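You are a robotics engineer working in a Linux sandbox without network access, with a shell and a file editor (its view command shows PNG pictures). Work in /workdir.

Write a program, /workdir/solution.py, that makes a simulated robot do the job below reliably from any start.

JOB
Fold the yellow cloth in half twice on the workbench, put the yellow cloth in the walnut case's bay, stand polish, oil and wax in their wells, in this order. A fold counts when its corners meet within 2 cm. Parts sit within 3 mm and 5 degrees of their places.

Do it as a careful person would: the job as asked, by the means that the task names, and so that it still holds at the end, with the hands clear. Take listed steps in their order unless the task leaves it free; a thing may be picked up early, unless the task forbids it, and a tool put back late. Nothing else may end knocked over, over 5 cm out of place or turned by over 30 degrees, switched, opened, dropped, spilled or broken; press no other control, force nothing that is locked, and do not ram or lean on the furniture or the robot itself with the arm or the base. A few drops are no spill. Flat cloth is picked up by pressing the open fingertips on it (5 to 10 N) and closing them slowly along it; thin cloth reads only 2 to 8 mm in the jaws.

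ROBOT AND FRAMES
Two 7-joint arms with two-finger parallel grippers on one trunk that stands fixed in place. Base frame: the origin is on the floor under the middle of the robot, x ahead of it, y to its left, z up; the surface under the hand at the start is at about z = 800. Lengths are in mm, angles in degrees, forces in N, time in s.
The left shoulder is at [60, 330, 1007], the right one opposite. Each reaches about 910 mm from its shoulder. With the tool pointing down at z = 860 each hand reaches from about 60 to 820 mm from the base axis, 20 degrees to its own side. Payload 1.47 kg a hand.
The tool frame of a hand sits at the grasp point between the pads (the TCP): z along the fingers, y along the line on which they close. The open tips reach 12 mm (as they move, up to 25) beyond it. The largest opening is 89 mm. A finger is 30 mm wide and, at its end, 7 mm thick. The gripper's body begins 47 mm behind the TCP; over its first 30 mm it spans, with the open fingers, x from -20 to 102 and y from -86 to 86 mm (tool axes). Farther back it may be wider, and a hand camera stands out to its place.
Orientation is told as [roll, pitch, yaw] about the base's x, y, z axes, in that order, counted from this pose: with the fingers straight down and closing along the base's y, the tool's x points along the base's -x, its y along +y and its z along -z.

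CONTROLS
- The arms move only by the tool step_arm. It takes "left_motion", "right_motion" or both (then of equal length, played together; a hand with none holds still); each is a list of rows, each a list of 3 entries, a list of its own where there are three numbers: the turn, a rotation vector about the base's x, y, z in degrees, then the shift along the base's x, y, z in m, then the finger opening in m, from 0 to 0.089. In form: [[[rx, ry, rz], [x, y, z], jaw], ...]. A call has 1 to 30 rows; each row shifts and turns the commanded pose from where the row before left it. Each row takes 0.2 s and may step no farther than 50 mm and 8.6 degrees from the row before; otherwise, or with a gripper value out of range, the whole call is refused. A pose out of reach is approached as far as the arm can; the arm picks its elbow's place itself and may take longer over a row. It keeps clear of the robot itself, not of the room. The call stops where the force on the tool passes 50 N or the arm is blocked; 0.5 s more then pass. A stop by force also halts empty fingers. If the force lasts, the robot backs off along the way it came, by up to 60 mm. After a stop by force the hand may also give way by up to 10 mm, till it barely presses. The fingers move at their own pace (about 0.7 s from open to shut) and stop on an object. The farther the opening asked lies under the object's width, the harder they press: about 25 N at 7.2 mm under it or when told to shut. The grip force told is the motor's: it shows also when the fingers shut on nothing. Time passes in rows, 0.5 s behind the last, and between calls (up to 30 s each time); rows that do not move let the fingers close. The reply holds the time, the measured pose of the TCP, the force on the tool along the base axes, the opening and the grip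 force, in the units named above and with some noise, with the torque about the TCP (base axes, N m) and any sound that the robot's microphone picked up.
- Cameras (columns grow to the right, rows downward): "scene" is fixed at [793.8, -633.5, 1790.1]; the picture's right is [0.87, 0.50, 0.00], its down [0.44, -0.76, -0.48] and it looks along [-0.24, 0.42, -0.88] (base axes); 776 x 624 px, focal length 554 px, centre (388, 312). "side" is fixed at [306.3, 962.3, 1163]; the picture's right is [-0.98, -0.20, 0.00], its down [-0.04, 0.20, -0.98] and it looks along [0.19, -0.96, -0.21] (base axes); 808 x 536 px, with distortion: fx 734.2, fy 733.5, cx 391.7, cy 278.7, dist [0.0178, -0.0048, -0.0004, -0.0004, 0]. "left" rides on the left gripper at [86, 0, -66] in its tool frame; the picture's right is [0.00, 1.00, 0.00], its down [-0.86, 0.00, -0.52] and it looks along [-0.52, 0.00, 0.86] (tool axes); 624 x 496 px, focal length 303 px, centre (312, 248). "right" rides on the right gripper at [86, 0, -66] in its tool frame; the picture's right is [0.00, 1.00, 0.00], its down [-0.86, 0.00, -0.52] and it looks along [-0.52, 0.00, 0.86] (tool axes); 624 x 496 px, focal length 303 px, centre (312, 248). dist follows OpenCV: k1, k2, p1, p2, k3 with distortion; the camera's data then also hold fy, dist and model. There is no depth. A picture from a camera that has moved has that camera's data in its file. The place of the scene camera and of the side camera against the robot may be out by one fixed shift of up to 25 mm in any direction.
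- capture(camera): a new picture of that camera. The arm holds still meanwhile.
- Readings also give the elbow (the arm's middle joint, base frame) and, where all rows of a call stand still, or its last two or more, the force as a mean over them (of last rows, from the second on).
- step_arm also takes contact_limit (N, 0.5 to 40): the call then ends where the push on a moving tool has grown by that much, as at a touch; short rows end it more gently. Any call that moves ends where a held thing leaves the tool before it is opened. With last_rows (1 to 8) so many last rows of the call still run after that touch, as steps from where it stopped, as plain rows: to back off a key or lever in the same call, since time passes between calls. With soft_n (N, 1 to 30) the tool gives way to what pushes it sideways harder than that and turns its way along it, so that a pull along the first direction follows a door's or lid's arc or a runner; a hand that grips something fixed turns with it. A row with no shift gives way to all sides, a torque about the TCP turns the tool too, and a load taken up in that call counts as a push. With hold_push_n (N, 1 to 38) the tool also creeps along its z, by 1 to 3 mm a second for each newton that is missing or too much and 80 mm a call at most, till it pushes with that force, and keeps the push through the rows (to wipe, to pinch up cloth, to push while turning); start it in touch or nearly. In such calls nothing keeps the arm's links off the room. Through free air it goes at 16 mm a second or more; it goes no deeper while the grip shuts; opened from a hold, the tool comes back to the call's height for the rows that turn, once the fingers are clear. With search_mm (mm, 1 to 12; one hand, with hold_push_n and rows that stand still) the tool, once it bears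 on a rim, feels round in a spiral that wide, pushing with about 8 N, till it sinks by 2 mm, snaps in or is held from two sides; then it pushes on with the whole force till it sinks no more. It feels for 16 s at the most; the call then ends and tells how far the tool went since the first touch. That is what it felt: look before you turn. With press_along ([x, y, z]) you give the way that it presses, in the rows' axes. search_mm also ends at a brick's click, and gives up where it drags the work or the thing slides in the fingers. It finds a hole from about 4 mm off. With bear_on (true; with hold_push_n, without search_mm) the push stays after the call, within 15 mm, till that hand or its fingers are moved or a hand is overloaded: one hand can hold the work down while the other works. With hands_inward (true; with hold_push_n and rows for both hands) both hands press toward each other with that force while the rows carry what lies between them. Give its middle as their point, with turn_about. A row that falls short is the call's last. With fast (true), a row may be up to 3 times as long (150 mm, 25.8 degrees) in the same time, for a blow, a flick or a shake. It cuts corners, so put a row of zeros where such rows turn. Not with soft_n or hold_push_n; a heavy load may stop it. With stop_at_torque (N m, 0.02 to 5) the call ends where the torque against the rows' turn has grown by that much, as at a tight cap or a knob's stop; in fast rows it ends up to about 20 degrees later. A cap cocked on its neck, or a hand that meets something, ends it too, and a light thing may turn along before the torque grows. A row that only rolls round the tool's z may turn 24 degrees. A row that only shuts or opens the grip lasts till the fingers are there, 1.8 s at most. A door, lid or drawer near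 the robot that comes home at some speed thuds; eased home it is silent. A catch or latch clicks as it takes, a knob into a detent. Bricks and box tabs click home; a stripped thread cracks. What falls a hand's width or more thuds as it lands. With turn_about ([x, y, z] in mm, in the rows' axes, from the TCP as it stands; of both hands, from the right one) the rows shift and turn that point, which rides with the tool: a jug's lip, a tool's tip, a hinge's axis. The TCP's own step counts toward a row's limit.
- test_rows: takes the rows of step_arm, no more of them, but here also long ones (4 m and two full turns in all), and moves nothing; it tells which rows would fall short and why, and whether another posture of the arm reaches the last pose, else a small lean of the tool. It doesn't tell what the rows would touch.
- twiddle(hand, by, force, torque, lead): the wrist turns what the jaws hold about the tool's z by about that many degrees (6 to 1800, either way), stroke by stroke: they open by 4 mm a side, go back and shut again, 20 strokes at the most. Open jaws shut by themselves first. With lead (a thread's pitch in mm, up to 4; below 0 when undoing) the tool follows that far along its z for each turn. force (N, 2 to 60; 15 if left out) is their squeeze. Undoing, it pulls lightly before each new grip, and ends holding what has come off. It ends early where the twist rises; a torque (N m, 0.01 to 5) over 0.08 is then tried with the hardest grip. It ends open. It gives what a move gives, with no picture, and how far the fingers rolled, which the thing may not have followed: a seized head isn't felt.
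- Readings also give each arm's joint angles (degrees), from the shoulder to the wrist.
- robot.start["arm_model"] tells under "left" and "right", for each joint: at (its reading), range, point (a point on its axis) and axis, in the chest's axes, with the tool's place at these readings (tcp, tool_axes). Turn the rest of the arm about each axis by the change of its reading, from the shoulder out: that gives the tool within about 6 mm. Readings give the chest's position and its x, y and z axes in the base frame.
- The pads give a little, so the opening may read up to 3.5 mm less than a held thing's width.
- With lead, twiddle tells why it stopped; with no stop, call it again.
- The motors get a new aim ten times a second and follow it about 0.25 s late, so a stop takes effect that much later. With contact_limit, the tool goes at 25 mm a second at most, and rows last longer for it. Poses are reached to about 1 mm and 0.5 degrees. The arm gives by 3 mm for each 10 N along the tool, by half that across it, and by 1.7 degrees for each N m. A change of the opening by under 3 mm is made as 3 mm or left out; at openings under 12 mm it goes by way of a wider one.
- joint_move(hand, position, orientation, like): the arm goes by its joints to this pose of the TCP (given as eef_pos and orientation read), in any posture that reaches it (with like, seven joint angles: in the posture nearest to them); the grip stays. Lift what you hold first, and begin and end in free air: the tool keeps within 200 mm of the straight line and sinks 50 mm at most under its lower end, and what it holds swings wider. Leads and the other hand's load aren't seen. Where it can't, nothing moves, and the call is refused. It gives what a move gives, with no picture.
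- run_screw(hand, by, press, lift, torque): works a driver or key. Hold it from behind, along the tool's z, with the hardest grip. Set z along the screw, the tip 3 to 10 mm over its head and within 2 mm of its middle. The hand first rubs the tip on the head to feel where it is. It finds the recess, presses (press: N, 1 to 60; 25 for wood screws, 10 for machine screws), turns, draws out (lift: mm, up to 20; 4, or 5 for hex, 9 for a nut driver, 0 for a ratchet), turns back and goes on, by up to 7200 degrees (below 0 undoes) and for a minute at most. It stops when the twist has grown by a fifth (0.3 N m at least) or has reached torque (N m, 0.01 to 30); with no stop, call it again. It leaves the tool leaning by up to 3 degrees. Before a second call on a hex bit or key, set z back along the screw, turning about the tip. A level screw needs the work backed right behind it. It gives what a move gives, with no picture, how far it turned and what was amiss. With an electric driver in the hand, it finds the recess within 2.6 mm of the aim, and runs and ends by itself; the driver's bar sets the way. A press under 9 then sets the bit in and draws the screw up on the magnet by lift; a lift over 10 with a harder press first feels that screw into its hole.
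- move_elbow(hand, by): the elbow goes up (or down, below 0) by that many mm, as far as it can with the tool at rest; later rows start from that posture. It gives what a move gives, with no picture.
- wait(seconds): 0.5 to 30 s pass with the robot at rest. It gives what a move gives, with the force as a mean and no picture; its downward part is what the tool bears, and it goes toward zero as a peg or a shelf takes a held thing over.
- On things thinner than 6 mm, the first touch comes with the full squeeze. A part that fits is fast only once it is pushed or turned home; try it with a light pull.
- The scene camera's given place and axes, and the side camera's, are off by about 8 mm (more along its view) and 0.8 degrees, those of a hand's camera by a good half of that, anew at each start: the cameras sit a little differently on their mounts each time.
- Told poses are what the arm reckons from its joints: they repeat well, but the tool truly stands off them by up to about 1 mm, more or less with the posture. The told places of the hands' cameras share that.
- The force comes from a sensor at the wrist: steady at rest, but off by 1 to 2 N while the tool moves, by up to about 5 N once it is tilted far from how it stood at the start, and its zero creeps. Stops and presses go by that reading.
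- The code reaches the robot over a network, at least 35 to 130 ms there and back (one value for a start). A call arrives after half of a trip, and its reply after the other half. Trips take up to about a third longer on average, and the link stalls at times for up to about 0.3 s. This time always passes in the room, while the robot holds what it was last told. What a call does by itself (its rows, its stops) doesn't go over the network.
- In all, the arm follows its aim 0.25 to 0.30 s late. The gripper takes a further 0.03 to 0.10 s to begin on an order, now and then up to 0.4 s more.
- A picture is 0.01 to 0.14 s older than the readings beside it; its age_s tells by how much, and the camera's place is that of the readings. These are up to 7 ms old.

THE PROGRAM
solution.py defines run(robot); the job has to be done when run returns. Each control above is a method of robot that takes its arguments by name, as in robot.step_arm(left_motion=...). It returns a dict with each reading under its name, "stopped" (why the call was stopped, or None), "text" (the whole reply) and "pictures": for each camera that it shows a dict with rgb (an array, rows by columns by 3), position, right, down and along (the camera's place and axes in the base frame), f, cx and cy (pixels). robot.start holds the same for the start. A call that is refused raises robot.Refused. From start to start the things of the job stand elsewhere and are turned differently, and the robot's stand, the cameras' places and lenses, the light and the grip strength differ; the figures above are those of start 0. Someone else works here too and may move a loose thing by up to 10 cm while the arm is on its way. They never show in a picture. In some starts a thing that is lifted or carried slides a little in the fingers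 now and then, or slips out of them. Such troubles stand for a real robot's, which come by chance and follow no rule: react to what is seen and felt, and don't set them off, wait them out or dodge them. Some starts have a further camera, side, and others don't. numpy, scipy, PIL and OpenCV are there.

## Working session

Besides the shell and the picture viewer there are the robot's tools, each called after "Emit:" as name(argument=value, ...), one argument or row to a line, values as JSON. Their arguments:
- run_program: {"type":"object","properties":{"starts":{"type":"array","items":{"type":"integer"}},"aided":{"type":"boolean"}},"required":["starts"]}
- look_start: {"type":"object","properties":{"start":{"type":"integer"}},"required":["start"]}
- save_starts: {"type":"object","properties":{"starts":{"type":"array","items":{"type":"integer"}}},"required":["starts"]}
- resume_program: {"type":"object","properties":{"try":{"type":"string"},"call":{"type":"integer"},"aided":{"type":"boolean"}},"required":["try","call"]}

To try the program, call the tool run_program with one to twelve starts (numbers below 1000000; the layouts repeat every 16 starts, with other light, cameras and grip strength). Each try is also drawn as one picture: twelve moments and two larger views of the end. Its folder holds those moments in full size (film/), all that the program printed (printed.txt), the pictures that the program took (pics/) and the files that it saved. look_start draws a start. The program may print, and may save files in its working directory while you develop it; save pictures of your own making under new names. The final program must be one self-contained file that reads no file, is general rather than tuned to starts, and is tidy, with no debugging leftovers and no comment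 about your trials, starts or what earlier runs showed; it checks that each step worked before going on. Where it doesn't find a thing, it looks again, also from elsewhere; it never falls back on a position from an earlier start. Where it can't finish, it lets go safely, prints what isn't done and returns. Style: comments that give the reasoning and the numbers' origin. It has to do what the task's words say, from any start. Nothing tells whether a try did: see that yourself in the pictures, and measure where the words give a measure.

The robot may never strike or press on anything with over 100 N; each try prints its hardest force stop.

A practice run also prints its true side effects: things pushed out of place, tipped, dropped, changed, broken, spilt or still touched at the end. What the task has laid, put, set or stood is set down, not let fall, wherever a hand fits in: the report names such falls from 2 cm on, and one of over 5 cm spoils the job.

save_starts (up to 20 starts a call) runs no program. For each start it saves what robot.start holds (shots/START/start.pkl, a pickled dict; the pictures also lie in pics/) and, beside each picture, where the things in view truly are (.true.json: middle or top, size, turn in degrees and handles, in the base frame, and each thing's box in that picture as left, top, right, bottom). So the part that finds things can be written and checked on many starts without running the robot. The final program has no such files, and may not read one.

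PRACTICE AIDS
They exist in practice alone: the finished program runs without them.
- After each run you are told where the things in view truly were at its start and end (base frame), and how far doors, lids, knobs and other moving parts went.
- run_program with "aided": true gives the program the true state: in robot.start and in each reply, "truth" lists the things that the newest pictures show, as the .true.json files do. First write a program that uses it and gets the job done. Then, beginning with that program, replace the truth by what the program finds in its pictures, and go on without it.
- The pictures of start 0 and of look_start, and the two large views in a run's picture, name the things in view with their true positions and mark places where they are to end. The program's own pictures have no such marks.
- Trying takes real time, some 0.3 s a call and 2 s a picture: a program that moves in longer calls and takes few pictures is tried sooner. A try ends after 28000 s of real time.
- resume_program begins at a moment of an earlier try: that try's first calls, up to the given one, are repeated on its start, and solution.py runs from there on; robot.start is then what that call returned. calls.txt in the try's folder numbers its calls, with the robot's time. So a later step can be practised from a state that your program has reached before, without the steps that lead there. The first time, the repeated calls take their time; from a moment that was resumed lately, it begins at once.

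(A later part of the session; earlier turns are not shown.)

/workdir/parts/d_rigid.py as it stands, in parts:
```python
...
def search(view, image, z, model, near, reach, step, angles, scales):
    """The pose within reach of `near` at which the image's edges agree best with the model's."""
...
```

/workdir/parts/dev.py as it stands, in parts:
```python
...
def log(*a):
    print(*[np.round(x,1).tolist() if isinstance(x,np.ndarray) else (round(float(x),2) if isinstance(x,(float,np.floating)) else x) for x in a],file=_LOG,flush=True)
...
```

```bash
cd /workdir; cat parts/e_shop.py parts/g_parts.py parts/dev.py parts/dev2.py x3.py m2.py mock.py
```

```text
class Unfinished(Exception):
    """A step could not be done; the message tells which."""


def eye(hand, target, distance, yaw=180.0):
    """The way point from which a hand's camera looks at `target` from as nearly straight above
    as the arm reaches. The part of its picture that the fingers leave free is centred 17 degrees
    off the tool's axis."""
    out = unit((target - SHOULDER[hand])[:2])
    for tilt in range(0, 61, 3):
        axes = turn(vec(out[1], -out[0], 0) * tilt) @ euler(0, 17, yaw)
        p = target - axes @ (CAMERA + distance * vec(-np.sin(np.radians(17)), 0, np.cos(np.radians(17))))
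        if stretch(hand, p, axes) < 625:
            break
    return dict(angles(axes, yaw), p=p, jaw=OPEN)


class Shop:
    """The arms, the hand cameras, and what they have found out about the bench and the case."""

    def __init__(self, robot):
        self.robot, self.arms = robot, Arms(robot)
        self.mounts = {hand: np.zeros(6) for hand in HANDS}
        self.case = self.front = None

    def view(self, hand):
        return View(self.robot.capture(camera=hand)["pictures"][hand], self.mounts[hand])

    def aside(self, hand, y):
        """A way point that keeps a hand out of the other one's way while that works at y."""
        y = max(y + 330, 200) if hand == "left" else np.clip(y - 450, -450, -200)
        return dict(p=vec(330, y, 1080), roll=0, pitch=0, yaw=self.arms.yaw_for(hand, (330, y), 0, 1))

    def look(self, hand, target, distance, yaw=180.0):
        other = HANDS[hand == "left"]
        plan = {hand: [eye(hand, target, distance, yaw)], other: [self.aside(other, target[1])]}
        self.arms.travel(plan)
        return self.view(hand)

    def overview(self):
        """A view of the whole case and the parts beside it. It also brings the case's place up to
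        date: the case is loose, and may creep or be moved."""
        for distance in (350, 440, 440):
            view = self.look("right", at(placed((70, 0), self.case), CASE_TOP), distance)
            # A filled case shows fewer edges, and a wide search may slip by one wall's thickness.
            fit = max(refit_case(view, self.case), fit_case(view, self.case, 120, self.case[2] + np.arange(-24, 25, 2)),
                      key=lambda fit: fit.share)
            log('  case', fit.share, fit.pose)  #D
            moved = np.linalg.norm(fit.pose[:2] - self.case[:2])
            if fit.share > 0.55:
                self.case = vec(*fit.pose[:3], 1)
                if moved < 30:
                    break
        return view

    def survey(self):
        """Finds the case, calibrates the right camera on it, and finds the bench's front edge."""
        # The right hand first comes in toward the trunk, clear of the machines on the bench.
        x, y, z = self.arms.position("right")
        self.arms.travel({"right": [dict(p=vec(min(x, 330), y, max(z, 1080)))]})
        # Until it is calibrated, the camera may see the case up to 4 % too large or too small.
        scales = (0.96, 1.0, 1.04)
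        for y in (-220, -380, 0, 200):
            view = self.look("right", vec(560, y, CASE_TOP), 430)
            fit = fit_case(view, (600, y), 230, np.arange(-120, -59, 3), scales)
            if fit.share > 0.5:
                break
        else:
            raise Unfinished("the walnut case was not found")
        # Other yaws tell the mount's offsets from the case's place, other heights its tilt, and
        # other standpoints its roll.
        views, fits, pose = [view], [fit], fit.pose
        for spot, distance, yaw in (((-30, -50), 300, 90), ((-30, 50), 300, 270), ((60, 0), 260, 180)):
            view = self.look("right", at(placed(spot, pose), CASE_TOP), distance, yaw)
            fit = fit_case(view, pose, 110, pose[2] + np.arange(-6, 7, 2), scales)
            if fit.share > 0.7 and np.linalg.norm(fit.pose[:2] - pose[:2]) < 20:
                views.append(view)
                fits.append(fit)
        self.mounts["right"], self.case = calibrate(views, fits)
        self.front = front_edge(View(views[0].picture, self.mounts["right"]))
        log('survey', len(views), self.mounts['right'], self.case, self.front, [round(f.share, 2) for f in fits])  #D


def likeness(view, colour):
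    """How well each pixel matches a colour, given as the logarithms of red, red over green and
    red over blue, each less the wood's: this takes out the light and the camera's colour cast."""
    red, green, blue = np.moveaxis(log_colours(view), 2, 0)
    own = np.dstack([red, red - green, red - blue])
    own -= np.median(own[woody(view)], 0)
    return np.exp(-np.sum(((own - colour) / (0.8, 0.25, 0.45)) ** 2, 2)).astype(np.float32)


def fit_cap(view, part, foot, near, reach):
    """The bottles' black caps are darker than all round them. The tin's bare lid mirrors the
    room: it is bluer than the cardboard, or darker."""
    red, _, blue = np.moveaxis(view.rgb.astype(float), 2, 0)
    images = (-blue, red - blue) if part.name == "wax" else (view.rgb[..., :2].max(2),)
    return max((fit_edges(view, image, foot + part.height, circle(part.cap), near, reach, 0.5,
                          scales=(0.94, 1.0, 1.06)) for image in images), key=lambda fit: fit.share)


def on_case(places, case, size=CASE, middle=(0.0, 0.0)):
    """Which places lie within a rectangle of the case's own frame."""
    own = (places - case[:2]) @ np.array([direction(case[2]), direction(case[2] + 90)]).T
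    return np.all(np.abs(own - middle) < size / 2, -1)


def find_part(view, part, foot, near, reach, case):
    """Where a part stands: the patch of its colour that has a cap of the right size on top."""
    grid = Grid(near, reach, 2.0)
    score = grid.draw(view, foot + part.shoulder, likeness(view, part.colour) * view.clear())
    score = cv2.GaussianBlur(score, (0, 0), part.width / 3 / grid.step)
    score *= on_case(grid.all_places(), case, CASE + 30) == (foot > CARDBOARD)
    for _ in range(4):
        _, best, _, cell = cv2.minMaxLoc(score)
        if best < 0.04:
            break
        fit = fit_cap(view, part, foot, grid.places(cell), 14)
        log('  find', part.name, best, fit.share, fit.pose)  #D
        if fit.share > 0.65:
            return fit.pose[:2]
        cv2.circle(score, cell, int(25 / grid.step), 0, -1)
    return None


class Stower:
    """Stands the bottles and the tin in their wells, with the right hand."""

    def __init__(self, shop):
        self.shop, self.arms = shop, shop.arms
        self.others = {}        # where the other parts stand, and how high they reach

    def go(self, *points):
        return self.arms.travel({"right": list(points)})

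    def foot(self, place):
        """The height of what a part at this place stands on."""
        case = self.shop.case
        if on_case(place, case, BAY, BAY_MIDDLE) or any(np.linalg.norm(place - placed(part.seat, case)) < 4
                                                        for part in PARTS):
            return CASE_FLOOR
        return CASE_TOP if on_case(place, case) else CARDBOARD

    def find(self, view, part, foot, near, reach):
        return find_part(view, part, foot, near, reach, self.shop.case)

    def locate(self, part, view):
        """Finds the part in the overview, or from further standpoints, and then from right above."""
        for spot in (None, (200, 0), (150, -130), (150, 110), (-40, 0)):
            target = placed(spot or (130, 0), self.shop.case)
            if spot:
                view = self.shop.look("right", at(target, CASE_TOP), 380)
            seen = {other: self.find(view, other, CARDBOARD, target, 190) for other in PARTS[PARTS.index(part):]}
            self.others.update({other: (place, self.foot(place) + other.height)
                                for other, place in seen.items() if place is not None})
            place = seen[part] if seen[part] is not None else self.find(view, part, CASE_TOP, target, 190)
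            if place is not None:
                # From straight above, the cap's side is hidden and its height does not matter.
                foot = self.foot(place)
                place = self.find(self.shop.look("right", at(place, foot + part.height), 210), part, foot, place, 40)
            if place is not None:
                self.others.pop(part, None)
                return place
        raise Unfinished(f"the {part.name} was not found")

    def roomy_yaw(self, part, place, z):
        """The yaw nearest to 180 at which the fingers and the gripper's body stay 8 mm off the
        other parts and, where they reach that low, off the case."""
        rim = placed(box(CASE), self.shop.case)[:, :2]
        things = [(rim, CASE_TOP)] + [(circle(other.width, spot)[:, :2], top)
                                      for other, (spot, top) in self.others.items()]
        # Each: its middle along the tool's x, its half sizes, and how far it reaches below the TCP.
        shapes = ((0, (15, part.width / 2 + 20), TIP), (41, (61, 86), -47))

        def room(yaw):
            axes = np.array([direction(yaw + 180), direction(yaw + 90)]).T
            return min([8] + [np.max(np.abs((points - place) @ axes - (middle, 0)) - half, 1).min()
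                              for points, top in things for middle, half, below in shapes if top > z - below])

        return max((180, 210, 150, 240, 120, 270, 90), key=room)

    def holds(self, part):
        return abs(self.arms.width("right") - part.width + 1.5) < 4

    def pick(self, part, place):
        """Takes the part from above. Tells whether it is in the jaws."""
        arms, foot = self.arms, self.foot(place)
        z = foot + part.grip
        over = dict(roll=0, pitch=0, yaw=self.roomy_yaw(part, place, z), jaw=part.width + 22)
        if not self.go(dict(over, p=at(place, 990)), dict(z=foot + part.height + TIP + 8, pace=30)):
            return False
        # A last look from close by: someone may have moved it while the hand was on its way.
        fit = fit_cap(self.shop.view("right"), part, foot, place, 8)
        log('  close', fit.share, fit.pose, place)  #D
        if fit.share < 0.5:
            return False
        if np.linalg.norm(fit.pose[:2] - place) > 3:
            place = fit.pose[:2]
            self.go(dict(p=at(place, arms.aim["right"][2])))
        if arms.move({"right": [dict(z=z, pace=5)]}, contact_limit=4):
            return False
        arms.move({"right": [dict(jaw=part.width - 9), dict(rows=2)]})
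        return self.holds(part)

    def insert(self, part, feel):
        """Carries the part low over the case and sets it down in its well by touch. With `feel`
        it feels round for the well if it meets the rim."""
        arms, well = self.arms, placed(part.seat, self.shop.case)
        rim, floor = CASE_TOP + part.grip, CASE_FLOOR + part.grip
        # From above its well the part would hide it, so the last look is taken from 65 mm aside.
        beside = well + direction(self.shop.case[2]) * 65
        self.go(dict(z=rim + 8, pace=20), dict(p=at(beside, rim + 8), yaw=180, pace=25), dict(rows=2))
        view = self.shop.view("right")
        fit = fit_edges(view, view.rgb[..., 0], CASE_TOP, circle(part.well), well, 5, 0.5)
        log('  well', fit.share, fit.pose[:2] - well)  #D
        if fit.share < 0.7:
            return False
        self.go(dict(p=at((well + fit.pose[:2]) / 2, rim + 8), pace=25), dict(rows=1))
        if not self.holds(part):
            return False
        arms.move({"right": [dict(z=floor - 6, pace=3)]}, contact_limit=4)
        if feel and arms.position("right")[2] > floor + 8:
            arms.move({"right": [dict(rows=4)]}, hold_push_n=6, search_mm=6)
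        return arms.position("right")[2] < floor + 8

    def put_back(self, part, place):
        self.go(dict(z=CASE_TOP + part.grip + 12, pace=20), dict(p=at(place, CASE_TOP + part.grip + 12), pace=25))
        self.arms.move({"right": [dict(z=BENCH + part.grip - 4, pace=4)]}, contact_limit=4)

    def release(self, part):
        self.arms.move({"right": [dict(jaw=part.width + 14), dict(rows=1)]})
        self.go(dict(z=self.arms.aim["right"][2] + part.height - part.grip + TIP + 10, pace=25), dict(z=990))

    def seated(self, part, view):
        """Whether the part's cap is seen over its well. The well leaves it 1.3 mm of play."""
        well = placed(part.seat, self.shop.case)
        place = self.find(view, part, CASE_FLOOR, well, 30)
        log('  seated', part.name, place is not None and place - well)  #D
        return place is not None and np.linalg.norm(place - well) < 5

    def stand_all(self):
        view = self.shop.overview()
        for part in PARTS:
            log('PART', part.name)  #D
            for attempt in range(7):
                place = self.locate(part, view)
                picked = self.pick(part, place)
                inserted = picked and self.insert(part, feel=attempt > 0)
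                if picked and not inserted and self.holds(part):
                    self.put_back(part, place)
                self.release(part)
                view = self.shop.overview()
                if inserted and self.seated(part, view):
                    break
            else:
                raise Unfinished(f"the {part.name} does not stand in its well")
            self.others[part] = (placed(part.seat, self.shop.case), CASE_FLOOR + part.height)

import time as _time
_LOG=open('log.txt','w')
def log(*a):
    print(*[np.round(x,1).tolist() if isinstance(x,np.ndarray) else (round(float(x),2) if isinstance(x,(float,np.floating)) else x) for x in a],file=_LOG,flush=True)
class Spy:
    def __init__(s,r):
        s.r=r; s.start=r.start; s.Refused=r.Refused; s.T={}; s.n=0; s.note(r.start)
    def note(s,r):
        for x in r.get('truth',[]) or []: s.T[x['name']]=x
    def corners(s): return np.array(s.T['yellow cloth']['own_corners'])
    def __getattr__(s,name):
        f=getattr(s.r,name)
        def call(**kw):
            t=_time.time(); l=f(**kw); s.n+=1; s.note(l)
            if name=='capture':
                c=[x for x in l.get('truth',[]) or [] if x['name']=='yellow cloth']
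                log('#%d cap'%s.n,kw['camera'],*([np.array(c[0]['own_corners']).astype(int).tolist(),c[0]['lies_open'],c[0]['top_z']] if c else []))
            elif 'time' in l:
                hs=[h for h in HANDS if h+'_motion' in kw or kw.get('hand')==h] or HANDS
                extra=[x[:150] for x in l['text'].split('\n') if not x.startswith(('stops so far',' stops so far','left','right','time','chest','stopped'))]
                log('#%d t=%.1f(%.0fs)'%(s.n,l['time'],_time.time()-t),*['%s%s %s F%s w%.1f g%.0f|'%(h[0],l[h+'_eef_pos'],[int(round(v)) for v in l[h+'_orientation']],l[h+'_force'],l[h+'_gripper_width'],l[h+'_grasp_force']) for h in hs],(l['stopped'] or '')[:90],*extra)
            return l
        return call
_SHOTS=[0]; SPY=[None]
def shot(view,found,z=803):
    G=Grid(rectangle(found)[0],215); im=G.draw(view,z)[:,:,::-1].copy()
    try:
        C=SPY[0].corners()
        for i,q in enumerate(C): cv2.putText(im,str(i),tuple(G.cells(q).astype(int)+[3,-3]),0,0.6,(255,0,0),2); cv2.circle(im,tuple(G.cells(q).astype(int)),2,(255,0,0),-1)
        log('  dist',*['%d%d:%d'%(i,j,np.linalg.norm(C[i]-C[j])) for i in range(4) for j in range(i) if np.linalg.norm(C[i]-C[j])<110])
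    except KeyError: pass
    cv2.putText(im,'#%d'%SPY[0].n,(5,425),0,0.7,(255,255,255),2)
    cv2.imwrite('L%02d.png'%_SHOTS[0],im); _SHOTS[0]+=1
def variants(robot,**options):
    import zlib
    rng=np.random.default_rng(zlib.crc32(robot.start['pictures']['scene']['rgb'].tobytes()))
    _RNG[0]=rng; V.update({k:v[rng.integers(len(v))] for k,v in options.items()}); log("V",V)
V=dict(li=16,rj=18,back=10,lw=40,hov=4,goal=54,end=8)

def redraw(**options):
    V.update({k:v[_RNG[0].integers(len(v))] for k,v in options.items()})
_RNG=[None]
def tell(tag,sides):
    if sides:
        k=max(range(4),key=lambda k:sides[k].outward[0]); sides=sides[k:]+sides[:k]
        log(tag,[int(span(s)) for s in sides],[int(s.wobble) for s in sides],[int(s.blunt[0]) for s in sides],int(heading(sides[0].outward)))
def run(robot):
    robot=SPY[0]=Spy(robot)
    variants(robot,until=[800],again=[520])
    shop=Shop(robot); shop.survey(); f=Folder(shop)
    try:
        f.fold_and_stow()
        Stower(shop).stand_all(); log('DONE')
    except Exception as e:
        import traceback; log('unfinished',traceback.format_exc())
f=Folder(shop)
def S(c,a,b):
    s=four_sides(rect(c,a,b)); k=max(range(4),key=lambda k:s[k].outward[0]); return s[k:]+s[:k]
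for held in (4.0,2.0,1.0,0.0):
  for case,front in (((659,-363,-92,1),304),((560,-315,-92,1),200),((616,-75,-88,1),252)):
    m.held=held
    shop.case=vec(*case); shop.front=front
    f.sides=lambda d,z=0:S((front+130,0),144,144) if z<810 else S(placed(BAY_MIDDLE,shop.case),144,144); shop.overview=lambda:0; f.take_out=lambda:0; V['again']=0
    print(held,f.fold_again(S((front+130,20),144,289)),f.neaten(),f.stow(),np.round(m.st['left_orientation']))
m.held=4
f.pinch({'left':vec(700,400)},{'left':200},40); f.smooth({'left':(vec(600,300),vec(1,0))})
f.shake_out({'left':vec(500,200),'right':vec(500,-60)},vec(1,0),True); f.shake_out({'left':vec(500,200),'right':vec(500,-60)},vec(-1,0),False); print(f.fold_once(S((400,100),289,289)))
f.outline=lambda *a:rect((450,100),150,250,20); V['until']=1e9
try: f.spread()
except Unfinished as e: print(e)
import pickle,glob,os,sys,numpy as np,geo
src=open('/workdir/solution.py').read(); os.makedirs('/tmp/mock',exist_ok=True)
start=pickle.load(open(sorted(glob.glob('/workdir/shots/*/start.pkl'))[0],'rb'))
pic=geo.load_pic(sorted(glob.glob('/workdir/runs/015_start16/pics/*right.png'))[-1])
os.chdir('/tmp/mock'); exec(src)
class Mock:
    class Refused(Exception): pass
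    def __init__(s):
        s.start=start; s.st={k:v for k,v in start.items() if k!='pictures'}; s.held=4.0
        s.P={h:[vec(*start[h+'_eef_pos']),euler(*start[h+'_orientation'])] for h in HANDS}
    def reply(s): return dict(s.st,stopped=None,text='')
    def step_arm(s,**kw):
        for h in HANDS:
            R=kw.get(h+'_motion',[]); assert len(R)<=30
            for t,d,j in R:
                k=3 if kw.get('fast') else 1
                assert np.linalg.norm(t)<=8.6*k and np.linalg.norm(d)<=0.05*k and 0<=j<=0.089,(t,d,j)
                s.P[h]=[s.P[h][0]+vec(*d)*1000,turn(t)@s.P[h][1]]; s.st[h+'_gripper_width']=round(max(j*1000,s.held),1)
            s.st[h+'_eef_pos']=s.P[h][0].round(1).tolist(); s.st[h+'_orientation']=Rotation.from_matrix(s.P[h][1]@DOWN).as_euler('xyz',degrees=True).round(1).tolist()
        s.st['time']+=0.2*max(len(kw.get(h+'_motion',[])) for h in HANDS)+0.5
        return s.reply()
    def wait(s,seconds): return s.reply()
    def capture(s,camera): return dict(s.reply(),pictures={camera:pic})
def rect(c,a,b,ang=0):
    m=np.zeros((900,900),np.uint8); G=Grid(c,449.5); d=direction(ang); e=left_of(d)
    cv2.fillPoly(m,[G.cells([vec(*c)+d*a/2*i+e*b/2*j for i,j in ((1,1),(1,-1),(-1,-1),(-1,1))]).astype(np.int32)],1); return evenly(outlines(G,m)[0])
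m=Mock(); robot=SPY[0]=Spy(m); variants(robot,until=[0])
shop=Shop(robot); shop.case=vec(558,-314,-92,1); shop.front=200; shop.mounts['right']=pickle.load(open('/workdir/v/calib.pkl','rb'))['runs/015_start16']
exec(open('/workdir/'+sys.argv[1]).read())
```

```bash
cd /workdir; cat parts/c_see.py parts/d_rigid.py
```

```text
def mask_of(condition, close=0, clean=0):
    mask = condition.astype(np.uint8)
    for size, operation in ((close, cv2.MORPH_CLOSE), (clean, cv2.MORPH_OPEN)):
        if size:
            mask = cv2.morphologyEx(mask, operation, cv2.getStructuringElement(cv2.MORPH_ELLIPSE, (size, size)))
    return mask


def outlines(grid, mask):
    """The outlines of a mask's patches in the base frame, largest first."""
    found = cv2.findContours(mask, cv2.RETR_EXTERNAL, cv2.CHAIN_APPROX_NONE)[0]
    return [grid.places(c[:, 0]) for c in sorted(found, key=cv2.contourArea, reverse=True)]


def area(outline):
    return cv2.contourArea(outline.astype(np.float32))


def rectangle(outline):
    """Middle, direction of the long side, length and width of the tightest rectangle."""
    middle, (length, width), angle = cv2.minAreaRect(outline.astype(np.float32))
    if length < width:
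        length, width, angle = width, length, angle + 90
    return vec(*middle), direction(angle), length, width


def log_colours(view):
    return np.log(cv2.GaussianBlur(view.rgb.astype(np.float32), (0, 0), 0.8) + 4)


def woody(view):
    """Pixels of bare bench or cardboard: bright, and far redder than blue, unlike the floor."""
    red, _, blue = np.moveaxis(log_colours(view), 2, 0)
    return (red - blue > 0.38) & (red > np.percentile(red, 75) - 0.75)


def front_edge(view):
    """The x of the bench's front edge in a view from above that looks back at the robot."""
    grid = Grid((330, view.origin[1]), (260, 110), 2.0)
    wood = grid.draw(view, BENCH, woody(view).astype(np.float32)).mean(1)
    return float(grid.top[0] - grid.step * np.argmax(np.cumsum(wood - 0.4)))


def yellowness(view):
    """By this index the cloth lies about 0.7 above wood and 0.5 above cardboard, whatever the
    brightness; taking off the wood's value removes the camera's colour cast. Green things score
    high too, but are far less red than wood, while the cloth is just as red."""
    red, green, blue = np.moveaxis(log_colours(view), 2, 0)
    yellow, wood = 3 * green - 2 * red - blue, woody(view)
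    if not wood.any():
        return np.zeros_like(yellow)
    plausible = (green > np.log(30)) & (red - green > np.median((red - green)[wood]) - 0.17)
    return np.where(plausible, yellow - np.percentile(yellow[wood], 30), 0).astype(np.float32)


def cloth_outline(view, centre, z, front):
    """The outline of the yellow cloth near `centre`, as far as it lies behind the bench's front
    edge, and whether all of it is in view."""
    grid = Grid(centre, 420)
    yellow = (grid.draw(view, z, yellowness(view)) > 0.39) & (grid.all_places()[..., 0] > front)
    found = outlines(grid, mask_of(yellow, close=7, clean=3))
    if not found or area(found[0]) < 5000:
        return None, False
    cells = grid.cells(found[0]).round().astype(int)
    seen = grid.draw(view, z, view.clear())[cells[:, 1], cells[:, 0]]
    return found[0], bool(seen.all() and 0 < cells.min() and cells.max() < grid.shape[0] - 1)


def evenly(outline):
    """The outline anticlockwise, smoothed, with a point at each millimetre."""
    if cv2.contourArea(outline.astype(np.float32), oriented=True) < 0:
        outline = outline[::-1]
    smooth = gaussian_filter1d(outline, 1.5, axis=0, mode="wrap")
    closed = np.vstack([smooth, smooth[:1]])
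    run = np.r_[0, np.cumsum(np.linalg.norm(np.diff(closed, axis=0), axis=1))]
    return np.stack([np.interp(np.arange(int(run[-1])), run, closed[:, k]) for k in (0, 1)], 1)


def line_through(points):
    """A point and the direction (from first to last) of the best line, and its worst miss."""
    dx, dy, x, y = cv2.fitLine(points.astype(np.float32), cv2.DIST_L1, 0, 0.01, 0.01).ravel()
    along = vec(dx, dy) * (1 if (points[-1] - points[0]) @ vec(dx, dy) > 0 else -1)
    return vec(x, y), along, float(np.abs((points - vec(x, y)) @ left_of(along)).max())


def crossing(a, b):
    turned = a[1] @ left_of(b[1])
    return a[0] + a[1] * ((b[0] - a[0]) @ left_of(b[1])) / (turned if abs(turned) > 1e-3 else 1e-3)


Tip = namedtuple("Tip", "index place inward angle square")


def tips(rim):
    """Where an even outline juts out. `square` (0 to 1) tells how much a tip looks like one of
    the cloth's own corners: a sharp right angle between two straight hems."""
    count = len(rim)
    before, after = np.roll(rim, 24, 0) - rim, np.roll(rim, -24, 0) - rim
    opening = np.degrees(np.arctan2(after[:, 0] * before[:, 1] - after[:, 1] * before[:, 0],
                                    np.sum(after * before, 1))) % 360
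    found = []
    for i in np.flatnonzero((opening == minimum_filter1d(opening, 45, mode="wrap")) & (opening < 145)):
        arms = [line_through(rim[(i + sign * np.arange(6, 42)) % count]) for sign in (1, -1)]
        angle = np.degrees(np.arccos(np.clip(arms[0][1] @ arms[1][1], -1, 1)))
        blunt = np.linalg.norm(crossing(*arms) - rim[i])
        square = np.exp(-((angle - 90) / 16) ** 2 - (max(arms[0][2], arms[1][2]) / 4.5) ** 2
                        - (max(blunt - 2.5, 0) / 5) ** 2)
        found.append(Tip(i, rim[i], unit(unit(before[i]) + unit(after[i])), angle, square))
    return found


def bulge(rim, a, b):
    """How far the outline strays from the chord on its way from tip a to tip b."""
    stretch_of_rim = rim[(a.index + np.arange((b.index - a.index) % len(rim) + 1)) % len(rim)]
    return float(np.abs((stretch_of_rim - a.place) @ left_of(unit(b.place - a.place))).max())


Side = namedtuple("Side", "start end outward wobble blunt")


def four_sides(rim):
    """The sides of a roughly rectangular outline, anticlockwise. `wobble` is the outline's worst
    miss of a side's middle part; `blunt` is how far it stays off the corners at both ends."""
    middle, along, length, width = rectangle(rim)
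    lines = []
    for k in range(4):
        outward = direction(heading(along) + 90 * k)
        depth, span = ((length, width), (width, length))[k % 2]
        ahead, aside = (rim - middle) @ outward, (rim - middle) @ left_of(outward)
        chosen = np.flatnonzero((ahead > depth / 4) & (np.abs(aside) < 0.36 * span))
        if len(chosen) < 10:
            return None
        lines.append(line_through(rim[chosen[np.argsort(aside[chosen])]]))
    corners = [crossing(lines[k - 1], lines[k]) for k in range(4)]
    blunt = [np.linalg.norm(rim - corner, axis=1).min() for corner in corners]
    return [Side(corners[k], corners[(k + 1) % 4], -left_of(lines[k][1]), lines[k][2],
                 (blunt[k], blunt[(k + 1) % 4])) for k in range(4)]


def circle(diameter, middle=(0.0, 0.0)):
    """An edge model: rows of x, y and the normal that points from dark to bright."""
    normals = direction(np.linspace(0, 360, int(1.5 * diameter), endpoint=False)).T
    return np.c_[middle + normals * diameter / 2, normals]


def box(size, middle=(0.0, 0.0)):
    sides = []
    for normal in (vec(1, 0), vec(0, 1), vec(-1, 0), vec(0, -1)):
        half = abs(left_of(normal) @ size) / 2 - 10       # short of the rounded corners
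        points = middle + normal * size / 2 + np.outer(np.arange(-half, half, 3.0), left_of(normal))
        sides.append(np.c_[points, np.tile(normal, (len(points), 1))])
    return np.vstack(sides)


def placed(model, pose):
    """An edge model, or a bare point, at the pose x, y, angle, scale."""
    spin = np.array([direction(pose[2]), direction(pose[2] + 90)])
    if np.ndim(model) == 1:
        return pose[3] * np.asarray(model) @ spin + pose[:2]
    return np.c_[pose[3] * model[:, :2] @ spin + pose[:2], model[:, 2:] @ spin]


def levelled(image):
    return (image / np.percentile(np.abs(image), 75)).astype(np.float32)


def search(view, image, z, model, near, reach, step, angles, scales):
    """The pose within reach of `near` at which the image's edges agree best with the model's."""
    half = int(max(scales) * np.linalg.norm(model[:, :2], axis=1).max() / step) + 2
    grid = Grid(near, reach + half * step, step)
    drawn = cv2.GaussianBlur(grid.draw(view, z, levelled(image)), (0, 0), 1.0)
    slope = -np.dstack(np.gradient(drawn))                # the grid's rows and columns run against x and y
    slope *= (grid.draw(view, z, view.clear()) / (np.linalg.norm(slope, axis=2) + 0.03))[..., None]
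    best = []
    for angle, scale in itertools.product(angles, scales):
        turned = placed(model, vec(0, 0, angle, scale))
        kernel = np.zeros((2 * half + 1, 2 * half + 1, 2), np.float32)
        np.add.at(kernel, tuple((half - turned[:, :2] / step).round().astype(int).T), turned[:, 2:])
        _, score, _, cell = cv2.minMaxLoc(cv2.matchTemplate(slope, kernel, cv2.TM_CCORR))
        best.append((score, *grid.places(np.add(cell, half)), angle, scale))
    return vec(*max(best)[1:])


Fit = namedtuple("Fit", "pose share model pixels")


def fit_edges(view, image, z, model, near, reach, step=1.0, angles=(0.0,), scales=(1.0,)):
    """Finds a model in the plane z and draws it onto the steepest rises within 3 mm. The fit
    holds the share of the model in view that then lies on an edge, those rows, and their pixels."""
    pose = search(view, image, z, model, near, reach, step, angles, scales)
    image, offsets, clear = levelled(image), np.linspace(-3, 3, 61), view.clear()
    for _ in range(3):
        edge = placed(model, pose)
        points = edge[:, None, :2] + edge[:, None, 2:] * offsets[:, None]
        pixels = view.pixels(np.dstack([points, np.full(points.shape[:2], z)])).astype(np.float32)
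        rise = gaussian_filter1d(cv2.remap(image, pixels, None, cv2.INTER_CUBIC), 6, 1, order=1)
        steepest = (np.arange(len(edge)), rise.argmax(1))
        seen = cv2.remap(clear, pixels, None, cv2.INTER_NEAREST).all(1)
        found = seen & (rise.max(1) > 0.0012)

        def misses(new, start=pose):
            return np.r_[found * np.sum((points[steepest] - placed(model, new)[:, :2]) * edge[:, 2:], 1),
                         (new - start) * vec(0.1, 0.1, 0.3, 10 if len(scales) > 1 else 1e4)]

        pose = least_squares(misses, pose, loss="cauchy", f_scale=0.5, x_scale=vec(1, 1, 1, 0.01)).x
    found &= np.abs(misses(pose)[:-4]) < 1.0
    return Fit(pose, found.sum() / max(seen.sum(), len(model) / 4), model[found], pixels[steepest][found])


def case_edges(view=None, pose=None):
    """The case's outer rim, bay and wells, which are all darker inside. Where the view shows an
    outer wall, the wall's foot and not its rim stands out, so that side is left out."""
    rim = box(CASE)
    if view:
        edge = placed(rim, pose)
        rim = rim[np.sum((view.origin[:2] - edge[:, :2]) * edge[:, 2:], 1) < 10]
    return np.vstack([rim, box(BAY, BAY_MIDDLE)] + [circle(part.well, part.seat) for part in PARTS])


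def refit_case(view, pose, scales=(1.0,)):
    return fit_edges(view, view.rgb[..., 0], CASE_TOP, case_edges(view, pose), pose, 2, 1.0, pose[2:3], scales)


def fit_case(view, near, reach, angles, scales=(1.0,)):
    """Red less blue tells walnut from cardboard in shadow too; red alone gives the sharper edges."""
    warmth = view.rgb @ vec(1, 0, -1)
    pose = search(view, warmth, CASE_TOP, case_edges(), near, reach, 2.0, angles, scales)
    pose = search(view, warmth, CASE_TOP, case_edges(view, pose), pose, 14, 1.0, pose[2] + np.arange(-2, 3), scales)
    return refit_case(view, pose, scales)


def calibrate(views, fits):
    """Shift and turn of a hand camera on its mount (camera axes) with which all its views show
    the case in one place and at its true size; also that place."""
    # The mount is off by about 5 mm (more along the view) and half a degree.
    spread = vec(5, 5, 10, 0.5, 0.5, 0.5)

    def misses(guess):
        gaps = []
        for view, fit in zip(views, fits):
            edge = placed(fit.model, vec(*guess[6:], 1))
            seen = View(view.picture, guess[:6]).on_plane(fit.pixels, CASE_TOP)
            gaps.append(np.sum((seen - edge[:, :2]) * edge[:, 2:], 1))
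        return np.r_[np.concatenate(gaps) / 0.5, 3 * guess[:6] / spread]

    best = least_squares(misses, np.r_[np.zeros(6), fits[-1].pose[:3]], loss="soft_l1", x_scale="jac").x
    return best[:6], vec(*best[6:], 1)
```

```bash
cd /workdir; for f in runs/06[0-3]_*/log.txt; do awk -v f=$f '/^(NEATEN|CARRY)/{tag=$1} /^(FOLD2|STOWED)/{if(tag!=""){want=tag}; tag=""} /^M2/{tag=""} /cap right \[\[/{if(want!=""){ if(want=="CARRY"){c++; if(c<1) next}; print substr(f,6,13), want, $0; want=""}}' $f; done | python3 -c "
import sys,re,numpy as np
for l in sys.stdin:
    m=re.search(r'(\[\[.*\]\])',l); C=np.array(eval(m.group(1)))
    D=C[:,None]-C[None]; g3=np.linalg.norm(D,axis=2).max(); g2=np.linalg.norm(D[...,:2],axis=2).max()
    if g2<25: print(l.split()[0],l.split()[1],'g3 %d g2 %d'%(g3,g2),'z',sorted(C[:,2].tolist()))
"
```

```text
062_start208/ NEATEN g3 12 g2 11 z [801, 801, 805, 806]
062_start208/ CARRY g3 22 g2 21 z [812, 814, 814, 822]
062_start209/ NEATEN g3 5 g2 5 z [801, 802, 803, 804]
062_start209/ CARRY g3 9 g2 7 z [812, 814, 817, 818]
062_start212/ NEATEN g3 5 g2 4 z [801, 802, 803, 805]
062_start213/ NEATEN g3 10 g2 10 z [801, 801, 802, 803]
062_start213/ NEATEN g3 16 g2 14 z [801, 801, 802, 810]
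062_start217/ NEATEN g3 16 g2 16 z [801, 801, 802, 805]
062_start217/ CARRY g3 19 g2 18 z [812, 813, 813, 817]
062_start218/ NEATEN g3 20 g2 20 z [801, 802, 806, 813]
062_start218/ NEATEN g3 7 g2 7 z [801, 801, 801, 803]
062_start218/ CARRY g3 6 g2 6 z [812, 813, 813, 815]
062_start220/ NEATEN g3 11 g2 6 z [801, 801, 805, 812]
062_start220/ CARRY g3 12 g2 7 z [813, 814, 818, 824]
062_start222/ NEATEN g3 15 g2 15 z [801, 801, 802, 805]
062_start223/ NEATEN g3 9 g2 9 z [802, 803, 803, 804]
062_start223/ CARRY g3 6 g2 6 z [814, 815, 815, 816]
063_start225/ NEATEN g3 21 g2 21 z [802, 803, 805, 811]
063_start225/ NEATEN g3 24 g2 24 z [802, 803, 806, 812]
063_start227/ NEATEN g3 14 g2 14 z [801, 803, 804, 804]
063_start227/ CARRY g3 9 g2 9 z [812, 814, 815, 816]
063_start228/ NEATEN g3 12 g2 7 z [801, 804, 806, 813]
063_start228/ CARRY g3 21 g2 10 z [812, 822, 826, 833]
063_start229/ NEATEN g3 15 g2 15 z [802, 803, 804, 804]
063_start229/ NEATEN g3 17 g2 17 z [802, 802, 803, 804]
063_start229/ NEATEN g3 17 g2 17 z [802, 803, 804, 804]
063_start229/ NEATEN g3 18 g2 18 z [802, 803, 804, 804]
063_start231/ NEATEN g3 9 g2 9 z [801, 801, 802, 803]
063_start231/ CARRY g3 16 g2 16 z [812, 812, 813, 816]
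063_start232/ NEATEN g3 11 g2 9 z [801, 806, 807, 808]
063_start232/ CARRY g3 9 g2 6 z [812, 818, 819, 820]
063_start233/ NEATEN g3 6 g2 5 z [802, 802, 804, 805]
063_start233/ CARRY g3 6 g2 6 z [815, 815, 816, 819]
063_start235/ NEATEN g3 6 g2 6 z [801, 802, 803, 806]
063_start235/ CARRY g3 24 g2 23 z [812, 814, 815, 818]
063_start237/ NEATEN g3 23 g2 23 z [801, 801, 802, 804]
```

```bash
cd /workdir; grep -l -i "Refused\|Error" runs/05[5-9]*/log.txt runs/06*/log.txt | head; grep -h -A12 "^unfinished" runs/06[0-3]*/log.txt | grep -v "^ \|^--\|^unfin" | sort | uniq -c; grep -c ELBOW runs/063*/log.txt | head -12
python3 - <<'E'
import glob,re,numpy as np
for f in sorted(glob.glob('/workdir/runs/06[23]*/log.txt')):
    L=open(f).read().split('\n'); case=None
    for i,l in enumerate(L):
        if l.startswith('  case'): case=eval(l[l.index('['):])
        if l.startswith('STOWED'):
            for m in L[i:i+12]:
                r=re.search(r'cap right (\[\[.*\]\])',m)
                if r:
                    C=np.array(eval(r.group(1)))[:,:2]-case[:2]; a=np.radians(case[2])
                    own=C@np.array([[np.cos(a),np.sin(a)],[-np.sin(a),np.cos(a)]]).T-(-40,0)
                    s=[x for x in L[i:i+14] if x.startswith(('seen2','fault'))]
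                    print(f[14:27],np.round(case[:2]),own.round().astype(int).tolist(),s); break
E
nproc; uptime
```

```text
     20 
     20 <run_path>.Unfinished: the cloth could not be spread
runs/063_start224/log.txt:52
runs/063_start225/log.txt:18
runs/063_start227/log.txt:40
runs/063_start228/log.txt:10
runs/063_start229/log.txt:10
runs/063_start230/log.txt:14
runs/063_start231/log.txt:16
runs/063_start232/log.txt:30
runs/063_start233/log.txt:10
runs/063_start235/log.txt:12
runs/063_start236/log.txt:30
runs/063_start237/log.txt:16
062_start208/ [ 558. -314.] [[-93, -61], [-86, -68], [-86, -78], [-79, -77]] ['seen2 [145, 148, 155, 148] [4, 3, 1, 0] [1, 6, 12, 7] -4']
062_start209/ [ 561. -264.] [[-72, -76], [-79, -76], [-79, -80], [-74, -80]] ['seen2 [143, 147, 147, 141] [2, 1, 0, 2] [2, 4, 2, 4] -5']
062_start213/ [ 623. -350.] [[-64, -71], [-40, -69], [-30, -86], [-29, -93]] ['seen2 [141, 174, 170, 131] [17, 23, 25, 14] [9, 3, 32, 11] 0']
062_start217/ [ 658. -361.] [[-92, -72], [-90, -64], [-89, -68], [-75, -63]] ['seen2 [147, 145, 148, 146] [0, 3, 1, 1] [1, 5, 4, 3] -4']
062_start218/ [ 573. -280.] [[-83, -83], [-84, -80], [-81, -77], [-79, -80]] ['seen2 [145, 144, 146, 147] [1, 0, 0, 2] [2, 3, 3, 2] 0']
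062_start220/ [ 571. -357.] [[-84, -74], [-80, -80], [-82, -78], [-78, -77]] ['seen2 [140, 147, 145, 145] [1, 0, 1, 5] [10, 0, 4, 1] -5']
062_start223/ [ 557. -252.] [[-77, -81], [-77, -81], [-82, -77], [-81, -76]] ['seen2 [143, 146, 147, 145] [1, 0, 0, 0] [1, 3, 3, 3] -2']
063_start225/ [ 563. -264.] [[-69, -76], [-68, -73], [-38, -71], [-52, -73]] ['seen2 [143, 143, 157, 147] [2, 0, 0, 0] [5, 1, 1, 13] -1', 'fault 13.78']
063_start227/ [ 579. -226.] [[-86, -57], [-85, -65], [-84, -66], [-79, -62]] ['seen2 [145, 146, 145, 150] [0, 1, 0, 0] [1, 2, 1, 1] -5', 'fault 5.78']
063_start228/ [617. -77.] [[-67, -76], [-61, -68], [-71, -71], [-66, -70]] ['seen2 [142, 147, 144, 147] [0, 0, 0, 0] [1, 4, 2, 2] 1', 'fault 2.61']
063_start231/ [ 616. -309.] [[-79, -70], [-76, -73], [-88, -62], [-81, -58]] ['seen2 [144, 152, 155, 142] [4, 2, 0, 0] [0, 8, 12, 5] -5', 'fault 14.51']
063_start232/ [ 565. -283.] [[-74, -68], [-71, -72], [-74, -74], [-73, -72]] ['seen2 [144, 145, 145, 148] [0, 0, 0, 1] [1, 4, 0, 3] -2', 'fault 4.37']
063_start233/ [ 658. -363.] [[-91, -69], [-87, -65], [-88, -63], [-89, -67]] ['seen2 [148, 140, 149, 147] [2, 1, 1, 0] [1, 4, 1, 4] -3', 'fault 4.69']
063_start235/ [ 626. -218.] [[-78, -73], [-85, -54], [-71, -73], [-75, -73]] ['seen2 [140, 145, 156, 148] [1, 1, 0, 0] [1, 0, 9, 4] -2', 'fault 12.5']
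2
 02:31:30 up 18:55,  0 users,  load average: 0.05, 0.04, 0.00
```

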